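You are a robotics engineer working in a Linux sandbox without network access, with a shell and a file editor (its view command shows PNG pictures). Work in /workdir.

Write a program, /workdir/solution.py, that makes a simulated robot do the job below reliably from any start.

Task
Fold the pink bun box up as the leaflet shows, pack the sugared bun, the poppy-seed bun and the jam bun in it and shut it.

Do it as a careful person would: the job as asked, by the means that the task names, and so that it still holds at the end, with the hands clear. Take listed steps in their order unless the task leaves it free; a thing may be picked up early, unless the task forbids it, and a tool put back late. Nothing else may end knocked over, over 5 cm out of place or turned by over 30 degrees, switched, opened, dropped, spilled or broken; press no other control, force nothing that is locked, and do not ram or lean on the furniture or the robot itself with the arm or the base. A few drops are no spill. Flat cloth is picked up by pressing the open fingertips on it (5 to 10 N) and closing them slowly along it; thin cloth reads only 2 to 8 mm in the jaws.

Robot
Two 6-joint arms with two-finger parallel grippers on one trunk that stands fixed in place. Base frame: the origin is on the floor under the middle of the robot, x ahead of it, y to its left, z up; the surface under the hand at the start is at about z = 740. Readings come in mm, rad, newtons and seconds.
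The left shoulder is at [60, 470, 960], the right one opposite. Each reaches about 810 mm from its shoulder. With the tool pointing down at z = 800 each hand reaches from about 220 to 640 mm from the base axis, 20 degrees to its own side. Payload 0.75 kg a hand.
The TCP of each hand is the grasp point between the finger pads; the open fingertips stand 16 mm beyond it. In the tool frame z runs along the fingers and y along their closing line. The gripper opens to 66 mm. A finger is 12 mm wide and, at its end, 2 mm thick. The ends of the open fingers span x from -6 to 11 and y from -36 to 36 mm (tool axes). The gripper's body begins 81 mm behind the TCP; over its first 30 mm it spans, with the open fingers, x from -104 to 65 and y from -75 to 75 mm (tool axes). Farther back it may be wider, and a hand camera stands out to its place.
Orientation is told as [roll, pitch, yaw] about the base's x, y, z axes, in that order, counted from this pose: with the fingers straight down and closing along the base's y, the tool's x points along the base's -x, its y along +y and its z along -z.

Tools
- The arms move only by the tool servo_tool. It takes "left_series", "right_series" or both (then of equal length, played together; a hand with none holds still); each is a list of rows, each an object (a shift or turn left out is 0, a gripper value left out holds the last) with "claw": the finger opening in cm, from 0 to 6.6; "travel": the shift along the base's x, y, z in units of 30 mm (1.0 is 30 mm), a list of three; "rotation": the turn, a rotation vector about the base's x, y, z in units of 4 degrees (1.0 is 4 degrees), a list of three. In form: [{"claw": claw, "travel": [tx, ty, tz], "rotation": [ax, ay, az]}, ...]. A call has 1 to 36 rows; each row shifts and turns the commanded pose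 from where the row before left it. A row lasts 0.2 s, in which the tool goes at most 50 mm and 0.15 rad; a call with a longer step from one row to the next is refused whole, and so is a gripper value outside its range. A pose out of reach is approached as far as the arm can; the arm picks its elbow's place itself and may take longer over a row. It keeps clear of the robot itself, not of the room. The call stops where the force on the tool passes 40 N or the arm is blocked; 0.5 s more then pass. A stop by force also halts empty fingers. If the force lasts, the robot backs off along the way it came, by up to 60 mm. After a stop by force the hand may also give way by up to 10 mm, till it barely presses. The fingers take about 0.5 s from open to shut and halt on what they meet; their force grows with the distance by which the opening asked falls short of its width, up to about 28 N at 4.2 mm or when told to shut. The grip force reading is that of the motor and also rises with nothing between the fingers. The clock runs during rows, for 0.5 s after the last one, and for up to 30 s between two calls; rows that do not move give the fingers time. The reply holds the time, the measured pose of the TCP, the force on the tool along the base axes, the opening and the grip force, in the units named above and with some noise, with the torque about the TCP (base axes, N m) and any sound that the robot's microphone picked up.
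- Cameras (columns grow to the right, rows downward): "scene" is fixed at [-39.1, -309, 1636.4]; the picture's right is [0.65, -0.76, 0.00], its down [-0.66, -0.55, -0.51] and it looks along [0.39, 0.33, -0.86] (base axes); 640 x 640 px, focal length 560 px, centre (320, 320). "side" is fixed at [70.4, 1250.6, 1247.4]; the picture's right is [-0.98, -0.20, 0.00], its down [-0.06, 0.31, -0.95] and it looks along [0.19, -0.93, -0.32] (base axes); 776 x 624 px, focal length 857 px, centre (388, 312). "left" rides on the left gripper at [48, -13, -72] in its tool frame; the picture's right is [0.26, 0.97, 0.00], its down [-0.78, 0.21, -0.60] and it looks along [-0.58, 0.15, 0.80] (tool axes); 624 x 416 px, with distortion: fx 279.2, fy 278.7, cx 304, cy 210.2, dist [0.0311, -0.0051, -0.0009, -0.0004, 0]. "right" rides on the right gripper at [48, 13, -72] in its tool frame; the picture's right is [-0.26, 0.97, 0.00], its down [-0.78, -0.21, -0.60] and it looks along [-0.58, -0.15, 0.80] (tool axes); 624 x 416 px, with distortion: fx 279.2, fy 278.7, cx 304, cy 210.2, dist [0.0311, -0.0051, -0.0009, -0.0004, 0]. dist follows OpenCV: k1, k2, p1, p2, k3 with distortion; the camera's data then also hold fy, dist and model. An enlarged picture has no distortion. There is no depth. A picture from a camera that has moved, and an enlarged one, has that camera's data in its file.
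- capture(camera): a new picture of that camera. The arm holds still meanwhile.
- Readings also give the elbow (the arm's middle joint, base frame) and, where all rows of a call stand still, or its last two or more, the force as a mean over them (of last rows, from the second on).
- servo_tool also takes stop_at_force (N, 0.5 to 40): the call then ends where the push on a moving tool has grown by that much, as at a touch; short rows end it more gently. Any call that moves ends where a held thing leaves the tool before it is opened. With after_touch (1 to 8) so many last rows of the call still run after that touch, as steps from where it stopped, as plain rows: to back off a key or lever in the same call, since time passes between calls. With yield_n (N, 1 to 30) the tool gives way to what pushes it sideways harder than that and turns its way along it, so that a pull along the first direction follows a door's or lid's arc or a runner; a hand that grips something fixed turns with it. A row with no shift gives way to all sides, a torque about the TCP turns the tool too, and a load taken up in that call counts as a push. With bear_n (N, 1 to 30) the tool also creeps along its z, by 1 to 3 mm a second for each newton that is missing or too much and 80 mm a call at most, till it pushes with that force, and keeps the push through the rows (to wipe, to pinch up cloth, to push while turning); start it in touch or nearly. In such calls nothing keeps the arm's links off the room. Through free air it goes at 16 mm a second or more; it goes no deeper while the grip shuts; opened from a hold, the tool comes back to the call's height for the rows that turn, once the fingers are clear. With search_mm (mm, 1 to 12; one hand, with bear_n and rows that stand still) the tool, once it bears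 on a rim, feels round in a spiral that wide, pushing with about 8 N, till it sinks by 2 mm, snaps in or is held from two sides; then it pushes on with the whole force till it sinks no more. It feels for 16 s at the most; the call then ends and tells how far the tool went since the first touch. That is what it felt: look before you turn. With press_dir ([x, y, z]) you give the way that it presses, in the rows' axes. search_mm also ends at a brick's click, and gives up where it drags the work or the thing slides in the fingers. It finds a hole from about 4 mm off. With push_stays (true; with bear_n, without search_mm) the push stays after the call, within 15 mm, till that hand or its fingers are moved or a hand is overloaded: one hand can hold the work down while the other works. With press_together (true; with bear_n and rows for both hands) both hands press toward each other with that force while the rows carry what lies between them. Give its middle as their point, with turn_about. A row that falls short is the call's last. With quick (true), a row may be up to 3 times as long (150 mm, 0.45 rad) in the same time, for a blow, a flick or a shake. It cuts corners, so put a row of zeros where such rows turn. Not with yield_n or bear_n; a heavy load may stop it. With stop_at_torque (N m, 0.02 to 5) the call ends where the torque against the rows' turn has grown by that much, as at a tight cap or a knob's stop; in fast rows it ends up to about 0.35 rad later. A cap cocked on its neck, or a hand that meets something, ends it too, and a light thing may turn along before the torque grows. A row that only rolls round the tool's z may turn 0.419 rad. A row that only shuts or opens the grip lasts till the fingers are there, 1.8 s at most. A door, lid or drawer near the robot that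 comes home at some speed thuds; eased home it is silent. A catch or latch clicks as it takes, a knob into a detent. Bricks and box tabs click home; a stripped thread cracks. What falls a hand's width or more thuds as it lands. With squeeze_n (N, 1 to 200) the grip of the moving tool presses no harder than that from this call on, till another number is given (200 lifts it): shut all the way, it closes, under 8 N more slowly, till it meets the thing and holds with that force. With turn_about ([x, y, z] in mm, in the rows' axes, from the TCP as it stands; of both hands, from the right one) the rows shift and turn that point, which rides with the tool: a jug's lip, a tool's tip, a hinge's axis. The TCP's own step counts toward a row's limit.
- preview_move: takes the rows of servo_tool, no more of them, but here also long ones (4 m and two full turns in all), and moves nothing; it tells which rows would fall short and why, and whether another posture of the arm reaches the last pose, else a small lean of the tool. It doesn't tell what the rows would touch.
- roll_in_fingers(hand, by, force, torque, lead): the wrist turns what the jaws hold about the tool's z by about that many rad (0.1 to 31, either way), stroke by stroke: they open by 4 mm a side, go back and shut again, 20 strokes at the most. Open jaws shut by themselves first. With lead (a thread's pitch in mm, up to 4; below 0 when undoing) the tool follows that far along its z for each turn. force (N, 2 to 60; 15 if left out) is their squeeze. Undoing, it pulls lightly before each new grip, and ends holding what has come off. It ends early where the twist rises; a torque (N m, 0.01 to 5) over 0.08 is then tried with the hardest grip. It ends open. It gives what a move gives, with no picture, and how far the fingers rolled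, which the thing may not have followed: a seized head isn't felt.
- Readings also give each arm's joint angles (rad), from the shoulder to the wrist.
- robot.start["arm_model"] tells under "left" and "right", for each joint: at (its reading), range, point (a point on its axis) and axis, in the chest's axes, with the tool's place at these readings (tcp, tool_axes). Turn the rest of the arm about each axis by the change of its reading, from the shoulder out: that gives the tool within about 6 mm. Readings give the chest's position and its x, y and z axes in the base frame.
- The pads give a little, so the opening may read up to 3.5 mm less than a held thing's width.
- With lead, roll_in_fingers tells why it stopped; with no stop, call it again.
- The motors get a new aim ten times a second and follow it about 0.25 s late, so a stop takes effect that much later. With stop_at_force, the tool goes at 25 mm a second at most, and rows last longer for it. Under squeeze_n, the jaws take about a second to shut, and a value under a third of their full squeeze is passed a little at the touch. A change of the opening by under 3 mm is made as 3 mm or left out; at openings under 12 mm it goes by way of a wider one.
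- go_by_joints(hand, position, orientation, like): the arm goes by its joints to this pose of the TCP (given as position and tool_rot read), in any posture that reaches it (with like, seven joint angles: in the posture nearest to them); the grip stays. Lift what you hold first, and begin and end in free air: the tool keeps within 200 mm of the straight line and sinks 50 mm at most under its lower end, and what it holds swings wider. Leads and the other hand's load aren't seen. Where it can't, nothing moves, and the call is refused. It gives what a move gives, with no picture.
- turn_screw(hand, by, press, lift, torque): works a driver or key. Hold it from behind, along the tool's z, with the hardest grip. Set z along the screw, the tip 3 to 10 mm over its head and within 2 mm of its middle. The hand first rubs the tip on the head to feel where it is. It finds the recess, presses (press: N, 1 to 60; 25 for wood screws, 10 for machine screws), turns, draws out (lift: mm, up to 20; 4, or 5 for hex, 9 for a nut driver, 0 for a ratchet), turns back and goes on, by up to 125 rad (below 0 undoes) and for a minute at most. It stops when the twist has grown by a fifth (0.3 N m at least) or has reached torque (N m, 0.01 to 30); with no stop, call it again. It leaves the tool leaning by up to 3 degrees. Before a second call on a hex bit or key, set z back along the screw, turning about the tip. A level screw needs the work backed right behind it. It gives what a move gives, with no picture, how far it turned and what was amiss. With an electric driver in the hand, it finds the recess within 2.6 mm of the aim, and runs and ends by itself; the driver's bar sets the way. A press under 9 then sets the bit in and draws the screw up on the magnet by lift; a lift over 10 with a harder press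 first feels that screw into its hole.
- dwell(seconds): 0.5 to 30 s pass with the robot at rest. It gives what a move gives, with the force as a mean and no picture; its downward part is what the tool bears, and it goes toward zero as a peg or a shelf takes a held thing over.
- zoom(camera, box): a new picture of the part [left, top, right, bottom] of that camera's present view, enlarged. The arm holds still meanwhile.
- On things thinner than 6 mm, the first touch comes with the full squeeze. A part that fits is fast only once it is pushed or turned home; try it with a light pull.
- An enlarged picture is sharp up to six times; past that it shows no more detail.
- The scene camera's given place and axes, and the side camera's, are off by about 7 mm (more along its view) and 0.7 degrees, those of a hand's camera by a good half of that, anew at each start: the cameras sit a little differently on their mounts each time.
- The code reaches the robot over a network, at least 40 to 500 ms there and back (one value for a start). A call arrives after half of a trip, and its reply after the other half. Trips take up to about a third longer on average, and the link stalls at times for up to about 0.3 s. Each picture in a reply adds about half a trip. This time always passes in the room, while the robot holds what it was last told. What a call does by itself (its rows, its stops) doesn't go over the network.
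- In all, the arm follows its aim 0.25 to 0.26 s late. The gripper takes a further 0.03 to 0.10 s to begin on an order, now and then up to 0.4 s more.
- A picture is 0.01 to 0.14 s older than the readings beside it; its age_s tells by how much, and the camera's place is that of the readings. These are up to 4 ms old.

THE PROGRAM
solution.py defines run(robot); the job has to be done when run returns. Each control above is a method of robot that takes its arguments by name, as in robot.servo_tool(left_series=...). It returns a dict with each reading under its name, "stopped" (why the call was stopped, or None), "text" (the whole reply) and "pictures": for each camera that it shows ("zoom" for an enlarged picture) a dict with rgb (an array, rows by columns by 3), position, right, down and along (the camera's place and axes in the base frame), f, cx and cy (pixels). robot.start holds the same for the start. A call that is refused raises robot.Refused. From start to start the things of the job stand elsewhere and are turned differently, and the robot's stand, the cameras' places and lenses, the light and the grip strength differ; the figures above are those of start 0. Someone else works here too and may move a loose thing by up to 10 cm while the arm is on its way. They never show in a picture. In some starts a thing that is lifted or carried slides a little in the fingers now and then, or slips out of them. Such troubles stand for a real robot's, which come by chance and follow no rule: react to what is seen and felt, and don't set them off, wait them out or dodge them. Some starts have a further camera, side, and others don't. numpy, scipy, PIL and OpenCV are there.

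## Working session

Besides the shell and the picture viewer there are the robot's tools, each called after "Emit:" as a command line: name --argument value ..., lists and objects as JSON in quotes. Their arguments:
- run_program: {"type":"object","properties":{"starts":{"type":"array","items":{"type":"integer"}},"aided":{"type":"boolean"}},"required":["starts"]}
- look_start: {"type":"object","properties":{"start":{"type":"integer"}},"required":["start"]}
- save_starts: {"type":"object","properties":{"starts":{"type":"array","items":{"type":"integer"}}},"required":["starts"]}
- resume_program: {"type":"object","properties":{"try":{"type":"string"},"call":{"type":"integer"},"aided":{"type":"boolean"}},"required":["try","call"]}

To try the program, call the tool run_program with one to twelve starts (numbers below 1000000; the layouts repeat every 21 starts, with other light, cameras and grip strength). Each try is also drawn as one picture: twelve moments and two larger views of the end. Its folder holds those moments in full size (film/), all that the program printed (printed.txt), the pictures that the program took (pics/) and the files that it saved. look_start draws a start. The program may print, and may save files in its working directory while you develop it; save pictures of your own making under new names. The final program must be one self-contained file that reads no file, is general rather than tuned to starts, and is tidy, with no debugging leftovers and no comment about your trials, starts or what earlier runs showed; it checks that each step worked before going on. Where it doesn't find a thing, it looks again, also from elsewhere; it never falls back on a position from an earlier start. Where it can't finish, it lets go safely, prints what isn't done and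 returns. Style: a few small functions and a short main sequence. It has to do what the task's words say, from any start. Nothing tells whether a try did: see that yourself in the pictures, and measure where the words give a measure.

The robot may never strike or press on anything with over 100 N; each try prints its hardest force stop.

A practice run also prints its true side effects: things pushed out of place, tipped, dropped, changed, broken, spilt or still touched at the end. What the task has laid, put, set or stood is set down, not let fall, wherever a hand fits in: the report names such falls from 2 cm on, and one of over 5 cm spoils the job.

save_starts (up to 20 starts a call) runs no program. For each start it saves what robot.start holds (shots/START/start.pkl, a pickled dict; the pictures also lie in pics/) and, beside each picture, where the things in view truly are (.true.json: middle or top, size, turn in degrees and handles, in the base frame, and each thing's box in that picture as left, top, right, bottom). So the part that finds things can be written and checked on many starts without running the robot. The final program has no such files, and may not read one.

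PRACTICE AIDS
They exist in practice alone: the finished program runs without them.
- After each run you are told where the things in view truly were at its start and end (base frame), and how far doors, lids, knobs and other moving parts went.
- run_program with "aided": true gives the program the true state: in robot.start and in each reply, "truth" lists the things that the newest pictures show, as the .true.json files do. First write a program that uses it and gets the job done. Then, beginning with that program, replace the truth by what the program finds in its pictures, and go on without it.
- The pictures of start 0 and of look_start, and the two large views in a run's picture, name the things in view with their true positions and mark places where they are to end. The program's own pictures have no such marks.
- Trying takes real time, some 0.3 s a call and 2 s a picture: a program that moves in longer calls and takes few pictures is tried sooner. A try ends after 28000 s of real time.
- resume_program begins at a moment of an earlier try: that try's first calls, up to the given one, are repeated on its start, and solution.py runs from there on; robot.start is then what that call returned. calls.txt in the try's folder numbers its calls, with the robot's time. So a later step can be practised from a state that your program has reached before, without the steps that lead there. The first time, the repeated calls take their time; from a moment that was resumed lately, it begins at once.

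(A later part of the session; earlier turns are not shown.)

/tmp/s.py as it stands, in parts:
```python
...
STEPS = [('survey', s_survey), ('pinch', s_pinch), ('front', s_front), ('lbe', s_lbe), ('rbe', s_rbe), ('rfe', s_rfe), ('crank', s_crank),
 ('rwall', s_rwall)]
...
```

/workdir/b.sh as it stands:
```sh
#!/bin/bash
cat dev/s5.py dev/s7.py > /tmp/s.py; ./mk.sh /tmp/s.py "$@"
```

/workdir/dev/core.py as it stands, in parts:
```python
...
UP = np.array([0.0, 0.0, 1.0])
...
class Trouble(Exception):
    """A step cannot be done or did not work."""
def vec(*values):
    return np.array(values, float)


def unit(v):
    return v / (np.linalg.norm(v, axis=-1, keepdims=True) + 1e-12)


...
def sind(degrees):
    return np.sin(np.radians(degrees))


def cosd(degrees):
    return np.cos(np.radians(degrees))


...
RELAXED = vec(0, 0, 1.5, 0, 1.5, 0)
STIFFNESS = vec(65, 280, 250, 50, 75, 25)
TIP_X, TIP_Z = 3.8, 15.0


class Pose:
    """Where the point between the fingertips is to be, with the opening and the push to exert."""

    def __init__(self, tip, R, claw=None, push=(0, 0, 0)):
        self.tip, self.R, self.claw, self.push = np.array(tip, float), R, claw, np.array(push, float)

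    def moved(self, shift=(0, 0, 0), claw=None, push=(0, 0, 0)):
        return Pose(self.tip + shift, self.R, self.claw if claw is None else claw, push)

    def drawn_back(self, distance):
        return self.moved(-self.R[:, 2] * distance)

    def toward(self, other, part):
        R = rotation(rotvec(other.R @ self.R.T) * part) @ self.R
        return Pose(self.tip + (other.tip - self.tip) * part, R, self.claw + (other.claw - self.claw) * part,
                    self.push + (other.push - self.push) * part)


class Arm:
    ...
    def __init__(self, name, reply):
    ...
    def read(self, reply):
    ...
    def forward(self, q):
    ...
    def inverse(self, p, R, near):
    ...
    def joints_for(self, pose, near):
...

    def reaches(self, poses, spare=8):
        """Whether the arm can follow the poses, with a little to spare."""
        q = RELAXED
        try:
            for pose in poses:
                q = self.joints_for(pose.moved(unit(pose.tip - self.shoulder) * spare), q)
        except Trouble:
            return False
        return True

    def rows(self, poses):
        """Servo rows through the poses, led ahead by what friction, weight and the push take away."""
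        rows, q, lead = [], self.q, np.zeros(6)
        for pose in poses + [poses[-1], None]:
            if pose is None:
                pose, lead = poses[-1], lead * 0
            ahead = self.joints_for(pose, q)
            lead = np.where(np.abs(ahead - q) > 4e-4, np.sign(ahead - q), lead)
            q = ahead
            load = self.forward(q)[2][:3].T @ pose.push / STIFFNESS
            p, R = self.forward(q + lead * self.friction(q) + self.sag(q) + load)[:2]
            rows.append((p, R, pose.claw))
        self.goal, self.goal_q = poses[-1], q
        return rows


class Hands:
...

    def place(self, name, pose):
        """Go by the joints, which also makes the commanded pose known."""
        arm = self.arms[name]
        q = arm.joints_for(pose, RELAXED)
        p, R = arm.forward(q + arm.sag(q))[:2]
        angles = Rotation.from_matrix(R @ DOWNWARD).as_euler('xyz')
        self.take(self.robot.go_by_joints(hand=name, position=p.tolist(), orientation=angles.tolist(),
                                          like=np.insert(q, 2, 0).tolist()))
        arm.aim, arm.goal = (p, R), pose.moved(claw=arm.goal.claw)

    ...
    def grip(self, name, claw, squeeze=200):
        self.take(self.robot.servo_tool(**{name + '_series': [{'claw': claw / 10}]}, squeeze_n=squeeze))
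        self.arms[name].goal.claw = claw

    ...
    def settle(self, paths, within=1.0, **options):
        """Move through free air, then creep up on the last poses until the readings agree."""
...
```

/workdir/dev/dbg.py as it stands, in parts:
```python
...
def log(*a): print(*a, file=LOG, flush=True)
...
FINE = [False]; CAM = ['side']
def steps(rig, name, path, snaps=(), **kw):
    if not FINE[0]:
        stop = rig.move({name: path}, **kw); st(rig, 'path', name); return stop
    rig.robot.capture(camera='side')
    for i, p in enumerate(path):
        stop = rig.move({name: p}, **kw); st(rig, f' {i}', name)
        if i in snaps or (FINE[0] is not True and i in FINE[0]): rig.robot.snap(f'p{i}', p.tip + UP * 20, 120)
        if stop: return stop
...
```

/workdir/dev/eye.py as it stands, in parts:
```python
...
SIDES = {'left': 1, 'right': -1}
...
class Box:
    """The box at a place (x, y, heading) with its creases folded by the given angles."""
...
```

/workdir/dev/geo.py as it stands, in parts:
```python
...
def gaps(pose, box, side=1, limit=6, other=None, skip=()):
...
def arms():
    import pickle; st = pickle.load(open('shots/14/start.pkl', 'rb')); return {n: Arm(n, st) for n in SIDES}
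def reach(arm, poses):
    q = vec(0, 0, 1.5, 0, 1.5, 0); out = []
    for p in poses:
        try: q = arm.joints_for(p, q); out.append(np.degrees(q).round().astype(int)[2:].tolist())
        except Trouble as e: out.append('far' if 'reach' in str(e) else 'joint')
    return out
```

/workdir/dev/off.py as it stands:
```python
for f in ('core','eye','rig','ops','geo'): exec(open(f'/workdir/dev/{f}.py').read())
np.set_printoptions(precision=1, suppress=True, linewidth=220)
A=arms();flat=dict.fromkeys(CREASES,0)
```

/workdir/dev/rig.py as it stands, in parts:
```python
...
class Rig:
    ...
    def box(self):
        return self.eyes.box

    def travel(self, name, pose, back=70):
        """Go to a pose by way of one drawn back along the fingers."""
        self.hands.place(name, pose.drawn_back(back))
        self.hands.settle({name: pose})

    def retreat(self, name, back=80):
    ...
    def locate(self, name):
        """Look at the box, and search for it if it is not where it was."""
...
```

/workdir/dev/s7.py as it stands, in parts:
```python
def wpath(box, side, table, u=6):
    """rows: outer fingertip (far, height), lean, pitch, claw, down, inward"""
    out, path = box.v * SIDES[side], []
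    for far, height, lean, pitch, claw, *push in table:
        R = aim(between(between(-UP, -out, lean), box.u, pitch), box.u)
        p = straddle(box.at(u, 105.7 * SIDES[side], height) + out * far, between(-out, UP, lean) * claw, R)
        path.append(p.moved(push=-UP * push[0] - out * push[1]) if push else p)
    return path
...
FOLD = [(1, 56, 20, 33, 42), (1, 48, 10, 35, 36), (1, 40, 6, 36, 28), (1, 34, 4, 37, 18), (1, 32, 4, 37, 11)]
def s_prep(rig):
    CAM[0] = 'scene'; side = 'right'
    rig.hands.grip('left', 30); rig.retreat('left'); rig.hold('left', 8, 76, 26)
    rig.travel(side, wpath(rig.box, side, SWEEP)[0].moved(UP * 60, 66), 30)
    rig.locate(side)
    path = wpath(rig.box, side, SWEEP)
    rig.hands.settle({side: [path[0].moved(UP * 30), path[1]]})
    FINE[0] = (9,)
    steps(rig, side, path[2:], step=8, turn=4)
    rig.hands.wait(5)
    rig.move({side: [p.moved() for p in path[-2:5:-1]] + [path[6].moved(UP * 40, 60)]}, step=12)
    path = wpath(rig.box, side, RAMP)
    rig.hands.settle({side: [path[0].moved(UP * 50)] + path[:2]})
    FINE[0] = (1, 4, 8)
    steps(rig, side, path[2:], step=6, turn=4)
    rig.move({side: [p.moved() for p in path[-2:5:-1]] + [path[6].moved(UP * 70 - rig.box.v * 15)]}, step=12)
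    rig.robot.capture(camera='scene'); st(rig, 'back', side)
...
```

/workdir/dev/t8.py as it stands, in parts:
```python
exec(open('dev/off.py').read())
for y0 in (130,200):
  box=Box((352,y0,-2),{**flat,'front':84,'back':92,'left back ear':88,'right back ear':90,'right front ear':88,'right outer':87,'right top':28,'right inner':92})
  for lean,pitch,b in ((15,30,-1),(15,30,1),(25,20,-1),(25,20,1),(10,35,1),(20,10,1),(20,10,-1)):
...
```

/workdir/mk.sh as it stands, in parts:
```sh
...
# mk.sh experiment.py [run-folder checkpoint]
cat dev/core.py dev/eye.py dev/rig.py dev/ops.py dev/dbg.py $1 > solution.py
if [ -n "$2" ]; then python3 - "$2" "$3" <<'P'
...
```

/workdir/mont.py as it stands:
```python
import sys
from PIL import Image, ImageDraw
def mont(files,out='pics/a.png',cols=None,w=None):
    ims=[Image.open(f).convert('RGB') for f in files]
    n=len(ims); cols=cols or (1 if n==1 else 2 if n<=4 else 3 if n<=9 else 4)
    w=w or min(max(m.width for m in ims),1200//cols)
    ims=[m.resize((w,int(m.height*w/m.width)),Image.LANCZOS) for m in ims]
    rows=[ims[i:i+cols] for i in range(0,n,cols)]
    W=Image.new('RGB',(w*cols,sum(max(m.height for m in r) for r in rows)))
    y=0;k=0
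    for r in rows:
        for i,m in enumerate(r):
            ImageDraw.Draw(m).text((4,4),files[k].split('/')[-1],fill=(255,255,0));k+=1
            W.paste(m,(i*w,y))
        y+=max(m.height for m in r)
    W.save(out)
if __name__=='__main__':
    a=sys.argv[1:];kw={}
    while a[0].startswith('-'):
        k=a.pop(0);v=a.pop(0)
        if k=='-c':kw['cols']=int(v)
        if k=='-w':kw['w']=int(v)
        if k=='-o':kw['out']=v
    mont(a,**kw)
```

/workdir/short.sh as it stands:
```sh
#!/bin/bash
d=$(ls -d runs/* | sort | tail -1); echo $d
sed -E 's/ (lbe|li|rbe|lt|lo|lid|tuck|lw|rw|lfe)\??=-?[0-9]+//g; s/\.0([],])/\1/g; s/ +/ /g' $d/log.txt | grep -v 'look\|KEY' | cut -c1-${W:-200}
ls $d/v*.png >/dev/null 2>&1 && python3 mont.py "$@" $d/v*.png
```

Emit:
resume_program --try "051_start10" --call 301 --aided true

```text
start 10: the program ran to its end; ended at 546 s after 38 calls; force stops 0; side effects: bb box left back ear is still touched; picture: runs/052_start10/film.png
truly, at the start (base frame, mm): pink bun box middle [320.0, 189.0, 741.0], turned -112.0 degrees; sugared bun middle [425.0, -267.0, 762.0], turned -126.0 degrees; pink bun box inside top [324.0, 188.0, 742.0], turned -112.0 degrees; poppy-seed bun middle [357.0, -216.0, 762.0], turned -57.0 degrees; jam bun middle [289.0, -165.0, 762.0], turned 14.0 degrees; bun platter middle [357.0, -216.0, 745.0], turned 54.0 degrees; pink bun box right inner wall middle [244.0, 1.0, 741.0], turned to 0.0 degrees (shut 90.0, open 0.0); pink bun box right outer wall middle [269.0, 62.0, 741.0], turned to -0.0 degrees (shut 90.0, open 0.0); pink bun box right front ear middle [196.0, 102.0, 741.0], turned to -0.0 degrees (shut 90.0, open 0.0); pink bun box right wall top middle [256.0,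 31.0, 741.0], turned to 0.0 degrees (shut 90.0, open 0.0); pink bun box right back ear middle [349.0, 40.0, 741.0], turned to 0.0 degrees (shut 90.0, open 0.0); pink bun box front wall middle [242.0, 221.0, 741.0], turned to 0.0 degrees (shut 90.0, open 0.0); pink bun box right lid wing middle [432.0, 14.0, 741.0], turned to 0.0 degrees (shut 90.0, open 0.0); pink bun box back wall middle [399.0, 157.0, 741.0], turned to -0.0 degrees (shut 90.0, open 0.0); pink bun box lid middle [476.0, 126.0, 741.0], turned to -0.0 degrees (shut 90.0, open 0.0); pink bun box left front ear middle [291.0, 338.0, 741.0], turned to -0.0 degrees (shut 90.0, open 0.0)
truly, at the end (base frame, mm): pink bun box middle [359.0, 198.0, 741.0], turned -94.0 degrees; sugared bun middle [425.0, -267.0, 762.0], turned -126.0 degrees; pink bun box inside top [363.0, 198.0, 743.0], turned -94.0 degrees; poppy-seed bun middle [357.0, -216.0, 762.0], turned -57.0 degrees; jam bun middle [289.0, -165.0, 762.0], turned 14.0 degrees; pink bun box left back ear middle [397.0, 299.0, 772.0], turned to 88.4 degrees (shut 90.0, open 0.0); pink bun box left outer wall middle [368.0, 334.0, 742.0], turned to 0.4 degrees (shut 90.0, open 0.0); pink bun box right inner wall middle [350.0, 82.0, 803.0], turned to 86.4 degrees (shut 90.0, open 0.0); pink bun box left front ear middle [311.0, 329.0, 770.0], turned to -0.3 degrees (shut 90.0, open 0.0); pink bun box right front ear middle [318.0, 96.0, 773.0], turned to 86.3 degrees (shut 90.0, open 0.0); pink bun box left wall top middle [371.0, 368.0, 742.0], turned to 0.4 degrees (shut 90.0, open 0.0); pink bun box right wall top middle [348.0, 53.0, 793.0], turned to 26.3 degrees (shut 90.0, open 0.0); pink bun box right outer wall middle [349.0, 73.0, 766.0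], turned to 51.5 degrees (shut 90.0, open 0.0); pink bun box right back ear middle [383.0, 92.0, 773.0], turned to 89.5 degrees (shut 90.0, open 0.0); pink bun box right lid wing middle [409.0, 73.0, 857.0], turned to 0.2 degrees (shut 90.0, open 0.0); pink bun box left inner wall middle [373.0, 399.0, 750.0], turned to 15.7 degrees (shut 90.0, open 0.0)
truly, parts that move: pink bun box right inner wall turns from 90 (shut) to 0 (open) degrees: 0 at the start, 0 to 155.8 on the way, 86.4 at the end; pink bun box right outer wall turns from 90 (shut) to 0 (open) degrees: -0 at the start, -0 to 90.5 on the way, 51.5 at the end; pink bun box right front ear turns from 90 (shut) to 0 (open) degrees: -0 at the start, -0 to 123.8 on the way, 86.3 at the end; pink bun box right wall top turns from 90 (shut) to 0 (open) degrees: 0 at the start, -1.9 to 53.5 on the way, 26.3 at the end; pink bun box right back ear turns from 90 (shut) to 0 (open) degrees: 0 at the start, 0 to 123.8 on the way, 89.5 at the end; pink bun box front wall turns from 90 (shut) to 0 (open) degrees: 0 at the start, 0 to 85.1 on the way, 83.8 at the end; pink bun box right lid wing turns from 90 (shut) to 0 (open) degrees: 0 at the start, 0 to 0.2 on the way, 0.2 at the end; pink bun box back wall turns from 90 (shut) to 0 (open) degrees: -0 at the start, -0.1 to 84.6 on the way, 84.6 at the end
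```

```bash
cd /workdir; ./short.sh
```

```text
runs/052_start10
== fold
[358.5 197.4 -3.7]
 0 t=516 r tip[ 5.1 -125.2 48.3] off[-0.9 -2.1 -0.2] F[-1.8 -2.4 4.6] w64.0 | [358, 197, 741] -4 t0 front?=84 back?=85 rfe=124 ro=47 rt=10 ri=110
 1 t=518 r tip[ 6.7 -126.3 49.6] off[ 0.7 -6.2 -4.9] F[-1.4 -1.8 2.4] w66.0 | [359, 196, 741] -3 t0 front?=84 back?=85 rfe=114 ro=46 rt=10 ri=110
 2 t=520 r tip[ 8.9 -115.1 53.7] off[ 2.9 -8. -10.8] F[-2.1 -5.4 -0.1] w66.0 | [360, 196, 741] -3 t0 front?=84 back?=85 rfe=88 ro=48 rt=9 ri=93
 3 t=521 r tip[ 10.6 -101.7 60. ] off[ 4.6 -8.6 -10.5] F[ 0.3 0.9 -0.2] w66.0 | [360, 196, 741] -3 t0 front?=84 back?=85 rfe=88 ro=62 rt=9 ri=93
 4 t=523 r tip[ 12. -87.6 61.7] off[ 6. -9.5 -10.8] F[ 0.6 0.1 -0.8] w66.0 | [360, 196, 741] -3 t0 front?=84 back?=85 rfe=88 ro=80 rt=9 ri=93
 5 t=525 r tip[ 11.9 -95.5 52.9] off[ 5.9 -8.5 -10.3] F[-0.7 -4.1 -0.2] w41.6 | [360, 195, 741] -2 t0 front?=84 back?=85 rfe=88 ro=81 rt=10 ri=105
 6 t=527 r tip[ 13.2 -92. 52. ] off[ 7.2 -3.1 0.9] F[2.4 8.5 6.1] w37.6 | [361, 195, 741] -2 t0 front?=84 back?=85 rfe=89 ro=87 rt=7 ri=109
 7 t=529 r tip[ 12.7 -92.6 51.4] off[6.7 0.2 9.9] F[0.8 7. 8.8] w33.0 | [361, 194, 741] -2 t0 front?=84 back?=85 rfe=89 ro=90 rt=-2 ri=121
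 STOP 530.9 stopped in row 4 (right hand): the held thing left the tool; the commanded pose is now the measured one
 8 t=531 r tip[ 11.7 -99.5 38.7] off[0. 0. 0.] F[1.7 7.1 0.1] w18.8 | [361, 194, 741] -2 t0 front?=84 back?=85 rfe=90 ro=90 rt=16 ri=138
shut t=532 r tip[ 11.6 -101.1 37.4] off[-0.1 -1.6 -1.2] F[ 0.3 1.5 -0.1] w5.6 | [362, 198, 741] -3 t0 front?=84 back?=85 rfe=90 ro=90 rt=51 ri=128
TRUE [362, 198, 741] -3 t0 front?=84 back?=85 rfe=90 ro=90 rt=52 ri=127
CHECKPOINT fold 330
== out
open t=542 r tip[ 10.9 -100.3 35.4] off[-0.8 -0.8 -3.2] F[ 1.7 6.4 -0.6] w40.4 | [361, 198, 741] -3 t0 front?=84 back?=85 rfe=89 ro=88 rt=33 ri=115
out t=544 r tip[ -25.4 -103. 83.3] off[-0.3 -0.4 -2.6] F[-0.9 -5.7 -0.8] w40.4 | [359, 198, 742] -4 t0 front?=84 back?=85 rfe=86 ro=52 rt=26 ri=86
TRUE [359, 198, 742] -4 t0 front?=84 back?=85 rfe=86 ro=52 rt=26 ri=86
CHECKPOINT out 339
```

```bash
cd /workdir; cat > /tmp/a.py <<'E'
exec(open('dev/off.py').read())
src=open('dev/s7.py').read(); exec(src[:src.index('def s_prep')])
base={**flat,'front':84,'back':85,'right front ear':88,'right back ear':90,'left back ear':90}
def B(o,t,i,y=197): return Box((359,y,-4),{**base,'right outer':o,'right top':t,'right inner':i})
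for row,ang in [((62,80,18,10,66),(35,9,92)),((62,60,18,10,66),(35,9,92)),((62,45,18,10,66),(35,9,92)),((62,32,20,10,66),(35,9,92)),((52,28,26,12,66),(35,9,92)),((43,38,30,17,66),(44,9,92)),((30,46,34,20,66),(57,9,92)),((16,50,40,20,66),(73,9,92)),((1,48,48,15,60),(90,9,92)),
   ((1,46,55,10,40),(90,9,92)),((1,42,55,10,23),(90,30,92)),((1,39,55,10,23),(90,90,92)),((1,39,60,0,23),(90,90,92))]:
    b=B(*ang); p=wpath(b,'right',[row])[0]
    print(row,gaps(p,b,-1,9),reach(A['right'],[p]))
E
python3 /tmp/a.py
```

```text
(62, 80, 18, 10, 66) {} [[66, -2, 50, 68]]
(62, 60, 18, 10, 66) {} [[67, -2, 47, 68]]
(62, 45, 18, 10, 66) {'f+/ri': 7, 'f-/ro': 9, 'f-/rt': 5, 'f-/ri': 5} [[67, -2, 45, 68]]
(62, 32, 20, 10, 66) {'f+/rbe': 4, 'f+/ri': 3} [[70, -1, 40, 67]]
(52, 28, 26, 12, 66) {'f+/rbe': 6, 'f+/ri': 8, 'f-/ro': 4, 'f-/rt': 3, 'f-/ri': 3} [[75, -1, 31, 68]]
(43, 38, 30, 17, 66) {'f+/ri': 7, 'f-/ro': 1, 'f-/rt': 1, 'f-/ri': 1} [[79, -11, 24, 80]]
(30, 46, 34, 20, 66) {'f+/ri': 6, 'f-/ro': 0, 'f-/rt': 0, 'f-/ri': 2} [[80, -21, 20, 91]]
(16, 50, 40, 20, 66) {'f-/ro': 0, 'f-/rt': 5, 'f-/ri': 8} [[81, -24, 13, 96]]
(1, 48, 48, 15, 60) {'f-/rbe': 2, 'f-/rfe': 8, 'f-/ro': -1} [[83, 54, 5, 20]]
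(1, 46, 55, 10, 40) {'f-/rbe': 2, 'f-/rfe': 9, 'f-/ro': 0} [[88, 119, 15, -47]]
(1, 42, 55, 10, 23) {'f+/ro': 5, 'f+/rt': 0, 'f+/ri': -1, 'f-/rbe': 2, 'f-/rfe': 8, 'f-/ro': -1} [[89, 125, 16, -52]]
(1, 39, 55, 10, 23) {'f+/rbe': 8, 'f+/ro': 3, 'f+/rt': 0, 'f+/ri': 0, 'f-/rbe': 2, 'f-/rfe': 7, 'f-/ro': -1, 'f-/ri': 3} [[89, 125, 17, -53]]
(1, 39, 60, 0, 23) {'f+/rbe': 8, 'f+/ro': 2, 'f+/rt': -1, 'f+/ri': -1, 'f-/rbe': 2, 'f-/rfe': 9, 'f-/ro': 0, 'f-/ri': 4} [[86, 109, 30, -40]]
```

```bash
cd /workdir; python3 - <<'E'
s=open('dev/s7.py').read()
s=s.replace("def wpath(box, side, table, u=6):","def wpath(box, side, table, u=6, bulk=1):").replace("box.u, pitch), box.u)","box.u, pitch), box.u * bulk)")
open('dev/s7.py','w').write(s)
E
cat > /tmp/a.py <<'E'
exec(open('dev/off.py').read())
src=open('dev/s7.py').read(); exec(src[:src.index('def s_prep')])
for side,y in (('right',197),('right',125),('left',197),('left',125)):
  base={**flat,'front':84,'back':88,side+' front ear':88,side+' back ear':90}
  def B(o,t,i): return Box((355,y,-2),{**base,side+' outer':o,side+' top':t,side+' inner':i})
  print(side,y)
  for row,ang in [((62,80,18,0,66),(35,9,92)),((62,32,20,0,66),(35,9,92)),((43,38,30,0,66),(44,9,92)),((30,46,34,0,66),(57,9,92)),((16,50,40,0,66),(73,9,92)),((1,48,48,0,60),(90,9,92)),
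   ((1,42,55,0,23),(90,30,92)),((1,39,60,0,23),(90,90,92))]:
    b=B(*ang); p=wpath(b,side,[row],-10,-1)[0]
    print(row,gaps(p,b,SIDES[side],9,skip=('f-/'+side[0]+x for x in 'oti') and tuple(f+'/'+side[0]+x for x in 'oti' for f in ('f+','f-'))) if y==197 else '',reach(A[side],[p]))
E
python3 /tmp/a.py
```

```text
right 197
(62, 80, 18, 0, 66) {} [[63, 10, 56, -123]]
(62, 32, 20, 0, 66) {'f-/rfe': 1} [[68, 13, 47, -126]]
(43, 38, 30, 0, 66) {} [[73, 25, 37, -137]]
(30, 46, 34, 0, 66) {} [[74, 30, 34, -141]]
(16, 50, 40, 0, 66) {} [[76, 41, 30, -151]]
(1, 48, 48, 0, 60) {'f+/rfe': 1} [[79, -115, -25, 6]]
(1, 42, 55, 0, 23) {'f+/rfe': 1, 'f-/rfe': 9} [[87, -82, -27, -29]]
(1, 39, 60, 0, 23) {'f+/rfe': 1, 'f-/rfe': 7} [[89, -69, -31, -43]]
right 125
(62, 80, 18, 0, 66)  [[85, 13, 47, -131]]
(62, 32, 20, 0, 66)  [[88, 18, 38, -136]]
(43, 38, 30, 0, 66)  [[93, 34, 30, -151]]
(30, 46, 34, 0, 66)  [[93, 41, 29, -157]]
(16, 50, 40, 0, 66)  [[94, -124, -26, 9]]
(1, 48, 48, 0, 60)  [[97, -98, -26, -17]]
(1, 42, 55, 0, 23)  [[103, -72, -32, -45]]
(1, 39, 60, 0, 23)  [[104, -63, -38, -55]]
left 197
(62, 80, 18, 0, 66) {} ['joint']
(62, 32, 20, 0, 66) {'f+/lfe': 1} [[133, 36, 35, 160]]
(43, 38, 30, 0, 66) {} [[133, 51, 40, 145]]
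(30, 46, 34, 0, 66) {} [[133, 55, 43, 142]]
(16, 50, 40, 0, 66) {} [[134, 62, 46, 135]]
(1, 48, 48, 0, 60) {'f-/lfe': 1} [[134, 71, 52, 125]]
(1, 42, 55, 0, 23) {'f+/lfe': 9, 'f-/lfe': 1} [[133, 75, 58, 113]]
(1, 39, 60, 0, 23) {'f+/lfe': 7, 'f-/lfe': 1} [[132, 76, 63, 108]]
left 125
(62, 80, 18, 0, 66)  ['joint']
(62, 32, 20, 0, 66)  ['joint']
(43, 38, 30, 0, 66)  [[129, 54, 35, 155]]
(30, 46, 34, 0, 66)  [[129, 60, 38, 150]]
(16, 50, 40, 0, 66)  [[130, 68, 41, 142]]
(1, 48, 48, 0, 60)  [[131, 80, 46, 129]]
(1, 42, 55, 0, 23)  [[131, 87, 54, 115]]
(1, 39, 60, 0, 23)  [[131, 89, 59, 110]]
```

```bash
cd /workdir; python3 - <<'E'
s=open('dev/core.py').read()
a=s.index('    def reaches('); b=s.index('    def rows(')
s=s[:a]+'''    def posture(self, poses, spare=8):
        """Joints at the first pose from which the arm can follow all the poses with a little to spare, or None."""
        poses = [pose.moved(unit(pose.tip - self.shoulder) * spare) for pose in poses]
        for flipped in (False, True):
            try:
                q = self.inverse(poses[0].tip, poses[0].R, RELAXED)
                if flipped:
                    q = (q * vec(1, 1, 1, 1, -1, 1) + vec(1, 1, 1, 2, 1, 2) * np.pi) % (2 * np.pi) - np.pi
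                first = q = self.joints_for(poses[0], q)
                for before, pose in zip(poses, poses[1:]):
                    for part in (0.5, 1):
                        q = self.joints_for(before.toward(pose, part), q)
                return first
            except Trouble:
                continue
        return None

    def reaches(self, poses):
        return self.posture(poses) is not None

'''+s[b:]
s=s.replace('''    def place(self, name, pose):''','''    def place(self, name, pose, near=RELAXED):''').replace("q = arm.joints_for(pose, RELAXED)\n        p, R = arm.forward(q + arm","q = arm.joints_for(pose, near)\n        p, R = arm.forward(q + arm")
s=s.replace("def __init__(self, tip, R, claw=None, push","def __init__(self, tip, R, claw=None, push")
s=s.replace("        return Pose(self.tip + (other.tip - self.tip) * part, R, self.claw + (other.claw - self.claw) * part,\n                    self.push + (other.push - self.push) * part)",
"        claw = None if None in (self.claw, other.claw) else self.claw + (other.claw - self.claw) * part\n        return Pose(self.tip + (other.tip - self.tip) * part, R, claw, self.push + (other.push - self.push) * part)")
open('dev/core.py','w').write(s)
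s=open('dev/rig.py').read()
s=s.replace('''    def travel(self, name, pose, back=70):
        """Go to a pose by way of one drawn back along the fingers."""
        self.hands.place(name, pose.drawn_back(back))
        self.hands.settle({name: pose})
''','''    def travel(self, name, pose, back=70, then=()):
        """Go to a pose by way of one drawn back along the fingers, in a posture that suits the poses to follow."""
        posture = self.arms[name].posture([pose.drawn_back(back), pose, *then], 0)
        if posture is None:
            raise Trouble(f'the {name} hand cannot reach its work')
        self.hands.place(name, pose.drawn_back(back), posture)
        self.hands.settle({name: pose})
''')
open('dev/rig.py','w').write(s)
s=open('dev/s7.py').read()
s=s[:s.index('ENTER =')]+'''RISE = [(64, 100, 18, -6, 66), (63, 60, 18, -6, 66), (62, 42, 22, -6, 66), (58, 32, 28, -6, 66), (50, 30, 30, -6, 66), (43, 38, 32, -6, 66), (30, 46, 36, -6, 66), (16, 50, 42, -6, 66), (1, 49, 50, -6, 60), (1, 46, 55, -6, 45)]
def s_rise(rig):
    CAM[0] = 'scene'; side = 'right'
    path = wpath(rig.box, side, RISE, -18, -1)
    rig.travel(side, path[0], 20, path[1:])
    rig.locate(side); log(rig.box.place, np.degrees(rig.arms[side].q))
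    path = wpath(rig.box, side, RISE, -18, -1)
    rig.hands.settle({side: path[1]}, step=10)
    FINE[0] = (1, 7)
    steps(rig, side, path[2:], step=6, turn=4)
def s_press(rig):
    CAM[0] = 'scene'; side = 'right'
    FINE[0] = (1, 4, 6)
    T = [(1, 44, 57, -6, 32), (1, 42, 57, -6, 25), (1, 41, 57, -6, 25, 8, 0), (1, 40, 57, -6, 25, 15, 1), (1, 39, 57, -6, 25, 20, 2), (1, 39, 57, -6, 25, 25, 3), (1, 39, 57, -6, 25, 30, 4)]
    steps(rig, side, wpath(rig.box, side, T, -18, -1), step=3, turn=4)
STEPS += [('rise', s_rise), ('press', s_press)]
'''
open('dev/s7.py','w').write(s)
E
cat > /tmp/a.py <<'E'
exec(open('dev/off.py').read())
src=open('dev/s7.py').read(); exec(src[:src.index('def s_prep')]); exec(src[src.index('RISE'):src.index('def s_rise')])
side='right'
base={**flat,'front':84,'back':85,side+' front ear':88,side+' back ear':90}
def B(o,t,i): return Box((359,197,-4),{**base,side+' outer':o,side+' top':t,side+' inner':i})
P=wpath(B(0,0,0),side,RISE,-18,-1); print(np.degrees(A[side].posture([P[0].drawn_back(20)]+P,0)))
for row,p,o in zip(RISE,P,(35,35,35,35,36,44,57,73,90,90)): print(row,gaps(p,B(o,9,92),-1,7))
E
python3 /tmp/a.py; ./b.sh 051 crank
```

```text
[  57.9   42.7   60.2 -164.8  -64.6   55.8]
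(64, 100, 18, -6, 66) {}
(63, 60, 18, -6, 66) {}
(62, 42, 22, -6, 66) {'f+/rt': 5, 'f+/ri': 5, 'f-/ri': 5}
(58, 32, 28, -6, 66) {'f+/rt': 6, 'f+/ri': 6, 'f-/rfe': 5, 'f-/ri': 3}
(50, 30, 30, -6, 66) {'f+/ro': 3, 'f+/rt': 2, 'f+/ri': 2, 'f-/rfe': 7, 'f-/ri': 7}
(43, 38, 32, -6, 66) {'f+/ro': 1, 'f+/rt': 1, 'f+/ri': 1, 'f-/ri': 5}
(30, 46, 36, -6, 66) {'f+/ro': 0, 'f+/rt': 1, 'f+/ri': 2, 'f-/ri': 4}
(16, 50, 42, -6, 66) {'f+/ro': 0, 'f+/rt': 5}
(1, 49, 50, -6, 60) {'f+/rfe': 0, 'f+/ro': 1}
(1, 46, 55, -6, 45) {'f+/rfe': 0, 'f+/ro': 1}
runs/051_start10 ['CHECKPOINT crank 301\n']
```

Emit:
resume_program --try "051_start10" --call 301 --aided true

```text
start 10: the program ran to its end; ended at 547 s after 41 calls; force stops 1, the hardest at 40 N; side effects: bb box left back ear is still touched; bb box right roll is still touched; bb box right inner is still touched; picture: runs/053_start10/film.png
truly, at the start (base frame, mm): pink bun box middle [320.0, 189.0, 741.0], turned -112.0 degrees; sugared bun middle [425.0, -267.0, 762.0], turned -126.0 degrees; pink bun box inside top [324.0, 188.0, 742.0], turned -112.0 degrees; poppy-seed bun middle [357.0, -216.0, 762.0], turned -57.0 degrees; jam bun middle [289.0, -165.0, 762.0], turned 14.0 degrees; bun platter middle [357.0, -216.0, 745.0], turned 54.0 degrees; pink bun box right inner wall middle [244.0, 1.0, 741.0], turned to 0.0 degrees (shut 90.0, open 0.0); pink bun box right outer wall middle [269.0, 62.0, 741.0], turned to -0.0 degrees (shut 90.0, open 0.0); pink bun box right front ear middle [196.0, 102.0, 741.0], turned to -0.0 degrees (shut 90.0, open 0.0); pink bun box right wall top middle [256.0, 31.0, 741.0], turned to 0.0 degrees (shut 90.0, open 0.0); pink bun box right back ear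 middle [349.0, 40.0, 741.0], turned to 0.0 degrees (shut 90.0, open 0.0); pink bun box front wall middle [242.0, 221.0, 741.0], turned to 0.0 degrees (shut 90.0, open 0.0); pink bun box right lid wing middle [432.0, 14.0, 741.0], turned to 0.0 degrees (shut 90.0, open 0.0); pink bun box back wall middle [399.0, 157.0, 741.0], turned to -0.0 degrees (shut 90.0, open 0.0); pink bun box lid middle [476.0, 126.0, 741.0], turned to -0.0 degrees (shut 90.0, open 0.0); pink bun box left front ear middle [291.0, 338.0, 741.0], turned to -0.0 degrees (shut 90.0, open 0.0)
truly, at the end (base frame, mm): pink bun box middle [362.0, 206.0, 741.0], turned -94.0 degrees; sugared bun middle [425.0, -267.0, 762.0], turned -126.0 degrees; pink bun box inside top [366.0, 206.0, 742.0], turned -94.0 degrees; poppy-seed bun middle [357.0, -216.0, 762.0], turned -57.0 degrees; jam bun middle [289.0, -165.0, 762.0], turned 14.0 degrees; pink bun box right inner wall middle [356.0, 117.0, 828.0], turned to 144.5 degrees (shut 90.0, open 0.0); pink bun box left back ear middle [402.0, 307.0, 772.0], turned to 90.5 degrees (shut 90.0, open 0.0); pink bun box right wall top middle [355.0, 106.0, 801.0], turned to -128.2 degrees (shut 90.0, open 0.0); pink bun box left outer wall middle [372.0, 343.0, 741.0], turned to 0.5 degrees (shut 90.0, open 0.0); pink bun box right outer wall middle [355.0, 105.0, 772.0], turned to 97.2 degrees (shut 90.0, open 0.0); pink bun box right front ear middle [316.0, 119.0, 773.0], turned to 124.7 degrees (shut 90.0, open 0.0); pink bun box left front ear middle [312.0, 337.0, 770.0], turned to -0.3 degrees (shut 90.0, open 0.0); pink bun box left wall top middle [374.0, 376.0, 742.0], turned to 0.4 degrees (shut 90.0, open 0.0); pink bun box right lid wing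 middle [418.0, 82.0, 856.0], turned to 0.2 degrees (shut 90.0, open 0.0); pink bun box right back ear middle [403.0, 122.0, 771.0], turned to 156.9 degrees (shut 90.0, open 0.0); pink bun box left inner wall middle [376.0, 408.0, 750.0], turned to 15.7 degrees (shut 90.0, open 0.0)
truly, parts that move: pink bun box right inner wall turns from 90 (shut) to 0 (open) degrees: 0 at the start, 0 to 156.6 on the way, 144.5 at the end; pink bun box right outer wall turns from 90 (shut) to 0 (open) degrees: -0 at the start, -0 to 97.2 on the way, 97.2 at the end; pink bun box right front ear turns from 90 (shut) to 0 (open) degrees: -0 at the start, -0 to 124.7 on the way, 124.7 at the end; pink bun box right wall top turns from 90 (shut) to 0 (open) degrees: 0 at the start, -138.9 to 8.6 on the way, -128.2 at the end; pink bun box right back ear turns from 90 (shut) to 0 (open) degrees: 0 at the start, 0 to 156.9 on the way, 156.9 at the end; pink bun box front wall turns from 90 (shut) to 0 (open) degrees: 0 at the start, 0 to 83.8 on the way, 83.8 at the end; pink bun box right lid wing turns from 90 (shut) to 0 (open) degrees: 0 at the start, 0 to 0.2 on the way, 0.2 at the end; pink bun box back wall turns from 90 (shut) to 0 (open) degrees: -0 at the start, -0 to 84.7 on the way, 84.7 at the end
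```

```bash
cd /workdir; ./short.sh
```

```text
runs/053_start10
== rise
[359. 197.8 -3.5] [ 57.7 44.7 59.6 -163.9 -61.9 57.7]
 0 t=520 r tip[ -18.1 -134.3 55.4] off[-0.1 2.8 1. ] F[ 1.1 1.6 -1. ] w63.6 | [358, 197, 741] -4 t0 front?=84 back?=85 rfe=88 ro=35 rt=9 ri=92
 1 t=522 r tip[ -17.8 -132.6 47.2] off[ 0.2 1.9 -0.3] F[ 2.4 4.2 -1.6] w63.6 | [358, 197, 741] -4 t0 front?=84 back?=85 rfe=88 ro=35 rt=9 ri=92
 2 t=524 r tip[ -18.1 -126.8 47.3] off[-0.1 0.3 0.8] F[-2.3 -4.6 -1.2] w63.6 | [358, 197, 741] -4 t0 front?=84 back?=85 rfe=88 ro=37 rt=9 ri=92
 3 t=526 r tip[ -17. -118.1 56.6] off[1. 2.7 1.1] F[-2.6 -3.5 0.9] w63.6 | [358, 197, 741] -4 t0 front?=84 back?=85 rfe=88 ro=48 rt=9 ri=92
 4 t=527 r tip[ -16.6 -108.4 64.2] off[ 1.4 0.6 -1.2] F[ 0.2 -1.4 -0.9] w64.4 | [358, 197, 741] -4 t0 front?=84 back?=85 rfe=88 ro=58 rt=5 ri=86
 5 t=529 r tip[-16.5 -99.1 71.4] off[ 1.5 -1.9 -0.7] F[-4.5 -7.2 0.6] w66.0 | [359, 200, 741] -4 t0 front?=84 back?=85 rfe=88 ro=67 rt=-15 ri=91
 6 t=530 r tip[-12.8 -88.1 76.2] off[ 5.2 -0.7 4.2] F[-2.3 -8.7 4.3] w64.2 | [362, 207, 741] -4 t0 front?=84 back?=85 rfe=88 ro=77 rt=-96 ri=150
 7 t=532 r tip[-12.9 -88.8 80.4] off[ 5.1 5. 16. ] F[ 0.8 -0.5 8. ] w64.0 | [362, 207, 741] -4 t0 front?=84 back?=85 rfe=88 ro=80 rt=-114 ri=155
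CHEAT place [362. 207. -4.] [359. 197.8 -3.5]
TRUE [362, 207, 741] -4 t0 front?=84 back?=85 rfe=88 ro=80 rt=-114 ri=155
CHECKPOINT rise 328
== press
 0 t=536 r tip[-14.4 -89.4 84.8] off[ 3.6 8.6 27.4] F[-1.8 -5.2 10.7] w61.2 | [362, 207, 741] -4 t0 front?=84 back?=85 rfe=109 ro=92 rt=-129 ri=152
 1 t=537 r tip[-14.5 -88.2 85.4] off[ 3.5 11.7 32.9] F[ 0.1 -1.8 13.9] w61.2 | [362, 207, 741] -4 t0 front?=84 back?=85 rfe=119 ro=94 rt=-131 ri=151
 2 t=539 r tip[-14.4 -87.8 85.3] off[ 3.6 12.1 33.8] F[-2.8 -4.5 21.3] w61.2 | [362, 207, 741] -4 t0 front?=84 back?=85 rfe=120 ro=94 rt=-132 ri=152
 3 t=541 r tip[-14.5 -86.8 84.9] off[ 3.5 13.1 34.4] F[-2.8 -4.5 26.9] w61.2 | [362, 207, 741] -4 t0 front?=84 back?=85 rfe=121 ro=95 rt=-135 ri=154
 4 t=542 r tip[-14.5 -86.6 84.9] off[ 3.5 13.3 35.4] F[-1.3 -3.3 30.4] w61.2 | [362, 207, 741] -4 t0 front?=84 back?=85 rfe=122 ro=95 rt=-137 ri=155
 5 t=544 r tip[-14.3 -86. 84.9] off[ 3.7 13.9 35.4] F[-1.2 -4.1 32.6] w61.2 | [362, 207, 741] -4 t0 front?=84 back?=85 rfe=123 ro=96 rt=-139 ri=157
 STOP 545.2 stopped in row 3 (right hand): the force on the tool passed its limit at 40 N (the readings are from after the stop); the commanded pose is now the me
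 6 t=545 r tip[-14.3 -85.8 85.3] off[0. 0. 0.] F[-0.3 -0.4 3. ] w61.2 | [362, 206, 741] -4 t0 front?=84 back?=85 rfe=124 ro=97 rt=-134 ri=151
TRUE [362, 206, 741] -4 t0 front?=84 back?=85 rfe=124 ro=97 rt=-131 ri=147
CHECKPOINT press 342
```

```bash
cd /workdir; python3 - <<'E'
s=open('dev/core.py').read()
s=s.replace('''            rows.append((p, R, pose.claw))
        self.goal, self.goal_q = poses[-1], q
        return rows
''','''            rows.append((p, R))
        claws = [poses[-1].claw] * 3
        for pose in poses[-2::-1]:
            near_start = abs(pose.claw - self.goal.claw) < CLAW_STEP
            claws.append(claws[-1] if abs(pose.claw - claws[-1]) < CLAW_STEP else self.goal.claw if near_start else pose.claw)
        self.goal, self.goal_q = poses[-1], q
        return [(*row, claw) for row, claw in zip(rows, claws[::-1])]
''').replace("TIP_X, TIP_Z = 3.8, 15.0\n","TIP_X, TIP_Z = 3.8, 15.0\nCLAW_STEP = 3.3\n")
open('dev/core.py','w').write(s)
s=open('dev/s7.py').read()
a=s.index('RISE ='); b=s.index('def s_rise')
s=s[:a]+'''def arc(angle, r, gap=0, lean=55, claw=66): return (r * cosd(angle) + (1 + gap) * sind(angle), 0.9 + r * sind(angle) - (1 + gap) * cosd(angle), lean, -4, claw)
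RISE = [arc(35, 85, 7), arc(35, 54, 7), arc(40, 54), arc(50, 53), arc(60, 51), arc(70, 48), arc(80, 46), arc(90, 44), arc(90, 44, 0, 55, 45)]
'''+s[b:]
s=s.replace("RISE, -18, -1","RISE, 0").replace("T, -18, -1","T, 0").replace("57, -6","57, -4").replace("FINE[0] = (1, 7)","FINE[0] = (1, 6)")
s=s.replace("rig.travel(side, path[0], 20, path[1:])","rig.travel(side, path[0].drawn_back(30).moved(UP * 30, 40), 20, path); rig.hands.grip(side, 66)").replace("rig.hands.settle({side: path[1]}, step=10)","rig.hands.settle({side: path[:2]}, step=10)")
open('dev/s7.py','w').write(s)
E
cat > /tmp/a.py <<'E'
exec(open('dev/off.py').read())
src=open('dev/s7.py').read(); exec(src[:src.index('def s_prep')]); exec(src[src.index('def arc'):src.index('def s_rise')])
side='right'
base={**flat,'front':84,'back':85,side+' front ear':88,side+' back ear':90}
def B(o,t,i): return Box((359,197,-4),{**base,side+' outer':o,side+' top':t,side+' inner':i})
P=wpath(B(0,0,0),side,RISE,0); print(np.degrees(A[side].posture([P[0].drawn_back(20)]+P,0)),reach(A[side],P))
for row,p,o in zip(RISE,P,(35,35,40,50,60,70,80,90,90)): print(np.array(row),gaps(p,B(o,9,92),-1,12))
E
python3 /tmp/a.py; ./b.sh 051 crank
```

```text
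[ 46.8  36.7 100.6  94.5  34.9 -31.7] [[97, 95, 34, -31], [91, 95, 32, -29], [90, 92, 32, -26], [88, 90, 32, -23], [86, 88, 31, -20], [83, 86, 31, -17], [81, 84, 30, -15], [79, 83, 30, -13], [80, 86, 30, -16]]
[74.2 43.1 55.  -4.  66. ] {}
[48.8 25.3 55.  -4.  66. ] {'f+/ri': -1, 'f-/ro': 6, 'f-/rt': 8, 'f-/ri': 9}
[42.  34.8 55.  -4.  66. ] {'f+/ri': 6, 'f-/ro': 0, 'f-/rt': 2, 'f-/ri': 3}
[34.8 40.9 55.  -4.  66. ] {'f+/ri': 10, 'f-/ro': 0, 'f-/rt': 3, 'f-/ri': 6}
[26.4 44.6 55.  -4.  66. ] {'f-/ro': 1, 'f-/rt': 6, 'f-/ri': 9}
[17.4 45.7 55.  -4.  66. ] {'f-/rfe': 12, 'f-/ro': 1, 'f-/rt': 9}
[ 9. 46. 55. -4. 66.] {'f-/rbe': 7, 'f-/rfe': 6, 'f-/ro': 0, 'motor/rw': 10}
[ 1.  44.9 55.  -4.  66. ] {'f-/rbe': 3, 'f-/rfe': 4, 'f-/ro': 0, 'motor/rw': 8}
[ 1.  44.9 55.  -4.  45. ] {'f+/ri': 12, 'f-/rbe': 3, 'f-/rfe': 4, 'f-/ro': 0, 'motor/rw': 8}
runs/051_start10 ['CHECKPOINT crank 301\n']
```

Emit:
resume_program --try "051_start10" --call 301 --aided true

```text
start 10: the program ran to its end; ended at 548 s after 41 calls; force stops 0; side effects: bb box left back ear is still touched; bb box right roll is still touched; bb box right inner is still touched; picture: runs/054_start10/film.png
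truly, at the start (base frame, mm): pink bun box middle [320.0, 189.0, 741.0], turned -112.0 degrees; sugared bun middle [425.0, -267.0, 762.0], turned -126.0 degrees; pink bun box inside top [324.0, 188.0, 742.0], turned -112.0 degrees; poppy-seed bun middle [357.0, -216.0, 762.0], turned -57.0 degrees; jam bun middle [289.0, -165.0, 762.0], turned 14.0 degrees; bun platter middle [357.0, -216.0, 745.0], turned 54.0 degrees; pink bun box right inner wall middle [244.0, 1.0, 741.0], turned to 0.0 degrees (shut 90.0, open 0.0); pink bun box right outer wall middle [269.0, 62.0, 741.0], turned to -0.0 degrees (shut 90.0, open 0.0); pink bun box right front ear middle [196.0, 102.0, 741.0], turned to -0.0 degrees (shut 90.0, open 0.0); pink bun box right wall top middle [256.0, 31.0, 741.0], turned to 0.0 degrees (shut 90.0, open 0.0); pink bun box right back ear middle [349.0, 40.0, 741.0], turned to 0.0 degrees (shut 90.0, open 0.0); pink bun box front wall middle [242.0, 221.0, 741.0], turned to 0.0 degrees (shut 90.0, open 0.0); pink bun box right lid wing middle [432.0, 14.0, 741.0], turned to 0.0 degrees (shut 90.0, open 0.0); pink bun box back wall middle [399.0, 157.0, 741.0], turned to -0.0 degrees (shut 90.0, open 0.0); pink bun box lid middle [476.0, 126.0, 741.0], turned to -0.0 degrees (shut 90.0, open 0.0); pink bun box left front ear middle [291.0, 338.0, 741.0], turned to -0.0 degrees (shut 90.0, open 0.0)
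truly, at the end (base frame, mm): pink bun box middle [348.0, 202.0, 741.0], turned -99.0 degrees; sugared bun middle [425.0, -267.0, 762.0], turned -126.0 degrees; pink bun box inside top [352.0, 201.0, 742.0], turned -99.0 degrees; poppy-seed bun middle [357.0, -216.0, 762.0], turned -57.0 degrees; jam bun middle [289.0, -165.0, 762.0], turned 14.0 degrees; pink bun box right wall top middle [331.0, 96.0, 805.0], turned to 17.9 degrees (shut 90.0, open 0.0); pink bun box right outer wall middle [331.0, 96.0, 772.0], turned to 88.1 degrees (shut 90.0, open 0.0); pink bun box right inner wall middle [335.0, 117.0, 785.0], turned to 122.7 degrees (shut 90.0, open 0.0); pink bun box left back ear middle [397.0, 298.0, 772.0], turned to 93.1 degrees (shut 90.0, open 0.0); pink bun box right back ear middle [364.0, 94.0, 772.0], turned to 89.6 degrees (shut 90.0, open 0.0); pink bun box left outer wall middle [370.0, 337.0, 741.0], turned to 0.7 degrees (shut 90.0, open 0.0); pink bun box right front ear middle [299.0, 105.0, 772.0], turned to 89.1 degrees (shut 90.0, open 0.0); pink bun box left front ear middle [313.0, 336.0, 770.0], turned to -0.3 degrees (shut 90.0, open 0.0); pink bun box left wall top middle [376.0, 370.0, 742.0], turned to 0.4 degrees (shut 90.0, open 0.0); pink bun box right lid wing middle [391.0, 73.0, 856.0], turned to 0.2 degrees (shut 90.0, open 0.0); pink bun box left inner wall middle [381.0, 401.0, 751.0], turned to 15.7 degrees (shut 90.0, open 0.0)
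truly, parts that move: pink bun box right inner wall turns from 90 (shut) to 0 (open) degrees: 0 at the start, 0 to 123.9 on the way, 122.7 at the end; pink bun box right outer wall turns from 90 (shut) to 0 (open) degrees: -0 at the start, -0 to 89.7 on the way, 88.1 at the end; pink bun box right front ear turns from 90 (shut) to 0 (open) degrees: -0 at the start, -0 to 89.5 on the way, 89.1 at the end; pink bun box right wall top turns from 90 (shut) to 0 (open) degrees: 0 at the start, 0 to 17.9 on the way, 17.9 at the end; pink bun box right back ear turns from 90 (shut) to 0 (open) degrees: 0 at the start, 0 to 96.8 on the way, 89.6 at the end; pink bun box front wall turns from 90 (shut) to 0 (open) degrees: 0 at the start, 0 to 83.8 on the way, 83.8 at the end; pink bun box right lid wing turns from 90 (shut) to 0 (open) degrees: 0 at the start, 0 to 0.2 on the way, 0.2 at the end; pink bun box back wall turns from 90 (shut) to 0 (open) degrees: -0 at the start, -0 to 84.8 on the way, 84.8 at the end
```

```bash
cd /workdir; ./short.sh
```

```text
runs/054_start10
== rise
[358.7 197.6 -3.9] [ 45.5 31. 102.2 88.6 36.4 -22.6]
 0 t=521 r tip[ -0.3 -129.2 61.6] off[-0.3 -0.4 -0.3] F[-2.7 -4. 1.3] w66.0 | [358, 197, 741] -4 t0 front?=84 back?=85 rfe=88 ro=40 rt=9 ri=93
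 1 t=522 r tip[ 1.7 -120.2 67.5] off[ 1.7 1.4 -0.4] F[ 0.5 -0.4 0.3] w66.0 | [358, 197, 741] -4 t0 front?=84 back?=85 rfe=88 ro=51 rt=9 ri=93
 2 t=525 r tip[ 2.3 -113.2 70.1] off[ 2.3 -0. -1.5] F[ 1.4 1.6 -1.3] w66.0 | [358, 196, 741] -4 t0 front?=84 back?=85 rfe=88 ro=60 rt=9 ri=93
 3 t=526 r tip[ 1.4 -104.9 70.7] off[ 1.4 -0.8 -2. ] F[ 0.8 -0.6 -0.9] w66.0 | [358, 196, 741] -4 t0 front?=84 back?=85 rfe=88 ro=69 rt=9 ri=93
 4 t=528 r tip[ 2.7 -97.1 69.8] off[ 2.7 -1.4 -3.3] F[ 3.4 4.4 -1.5] w66.0 | [358, 196, 741] -4 t0 front?=84 back?=85 rfe=88 ro=79 rt=9 ri=93
 5 t=529 r tip[ 3.9 -88.7 70.3] off[ 3.9 -1. -1.6] F[-1.6 -1.9 -0.1] w66.0 | [358, 196, 741] -4 t0 front?=84 back?=85 rfe=90 ro=90 rt=9 ri=93
 6 t=530 r tip[ 0.8 -93.3 63.5] off[0.8 0.5 0.1] F[ 3.4 2.4 -1.6] w45.6 | [352, 202, 742] -8 t0 front?=84 back?=85 rfe=89 ro=86 rt=9 ri=93
CHEAT place [352. 202. -8.] [358.7 197.6 -3.9]
TRUE [352, 202, 742] -8 t0 front?=84 back?=85 rfe=89 ro=86 rt=9 ri=93
CHECKPOINT rise 328
== press
 0 t=535 r tip[ 2.9 -100. 55.1] off[ 2.9 -2. -2.3] F[-0.9 -2.9 0.8] w31.6 | [350, 203, 742] -9 t0 front?=84 back?=85 rfe=89 ro=86 rt=9 ri=93
 1 t=537 r tip[ 1.1 -100.6 51.1] off[ 1.1 -0.7 -1.4] F[-0.2 -2.6 0.2] w25.2 | [349, 203, 741] -9 t0 front?=84 back?=85 rfe=89 ro=88 rt=10 ri=111
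 2 t=538 r tip[ 0.8 -101. 48.1] off[ 0.8 -1.1 -3.4] F[-0.2 -0.8 4.4] w26.2 | [349, 203, 741] -9 t0 front?=84 back?=85 rfe=89 ro=87 rt=13 ri=117
 3 t=540 r tip[ 0.9 -101.4 47.5] off[ 0.9 -1.5 -3. ] F[ 1.5 0.9 10.3] w27.4 | [349, 203, 741] -9 t0 front?=84 back?=85 rfe=89 ro=87 rt=13 ri=118
 4 t=542 r tip[ 0.8 -99.1 45.2] off[ 0.8 0.8 -4.3] F[ 2. 3.5 13. ] w28.2 | [349, 203, 741] -9 t0 front?=84 back?=85 rfe=89 ro=88 rt=16 ri=124
 5 t=544 r tip[ 0.3 -100.8 45.2] off[ 0.3 -1. -4.3] F[ 0.5 0.4 17.6] w28.6 | [349, 202, 741] -9 t0 front?=84 back?=85 rfe=89 ro=88 rt=16 ri=123
 6 t=545 r tip[ 0.4 -100.6 44.9] off[ 0.4 -0.7 -4.6] F[ 1.8 2.8 21.2] w29.0 | [349, 202, 741] -9 t0 front?=84 back?=85 rfe=89 ro=88 rt=17 ri=123
TRUE [348, 202, 741] -9 t0 front?=84 back?=85 rfe=89 ro=88 rt=17 ri=123
CHECKPOINT press 342
```

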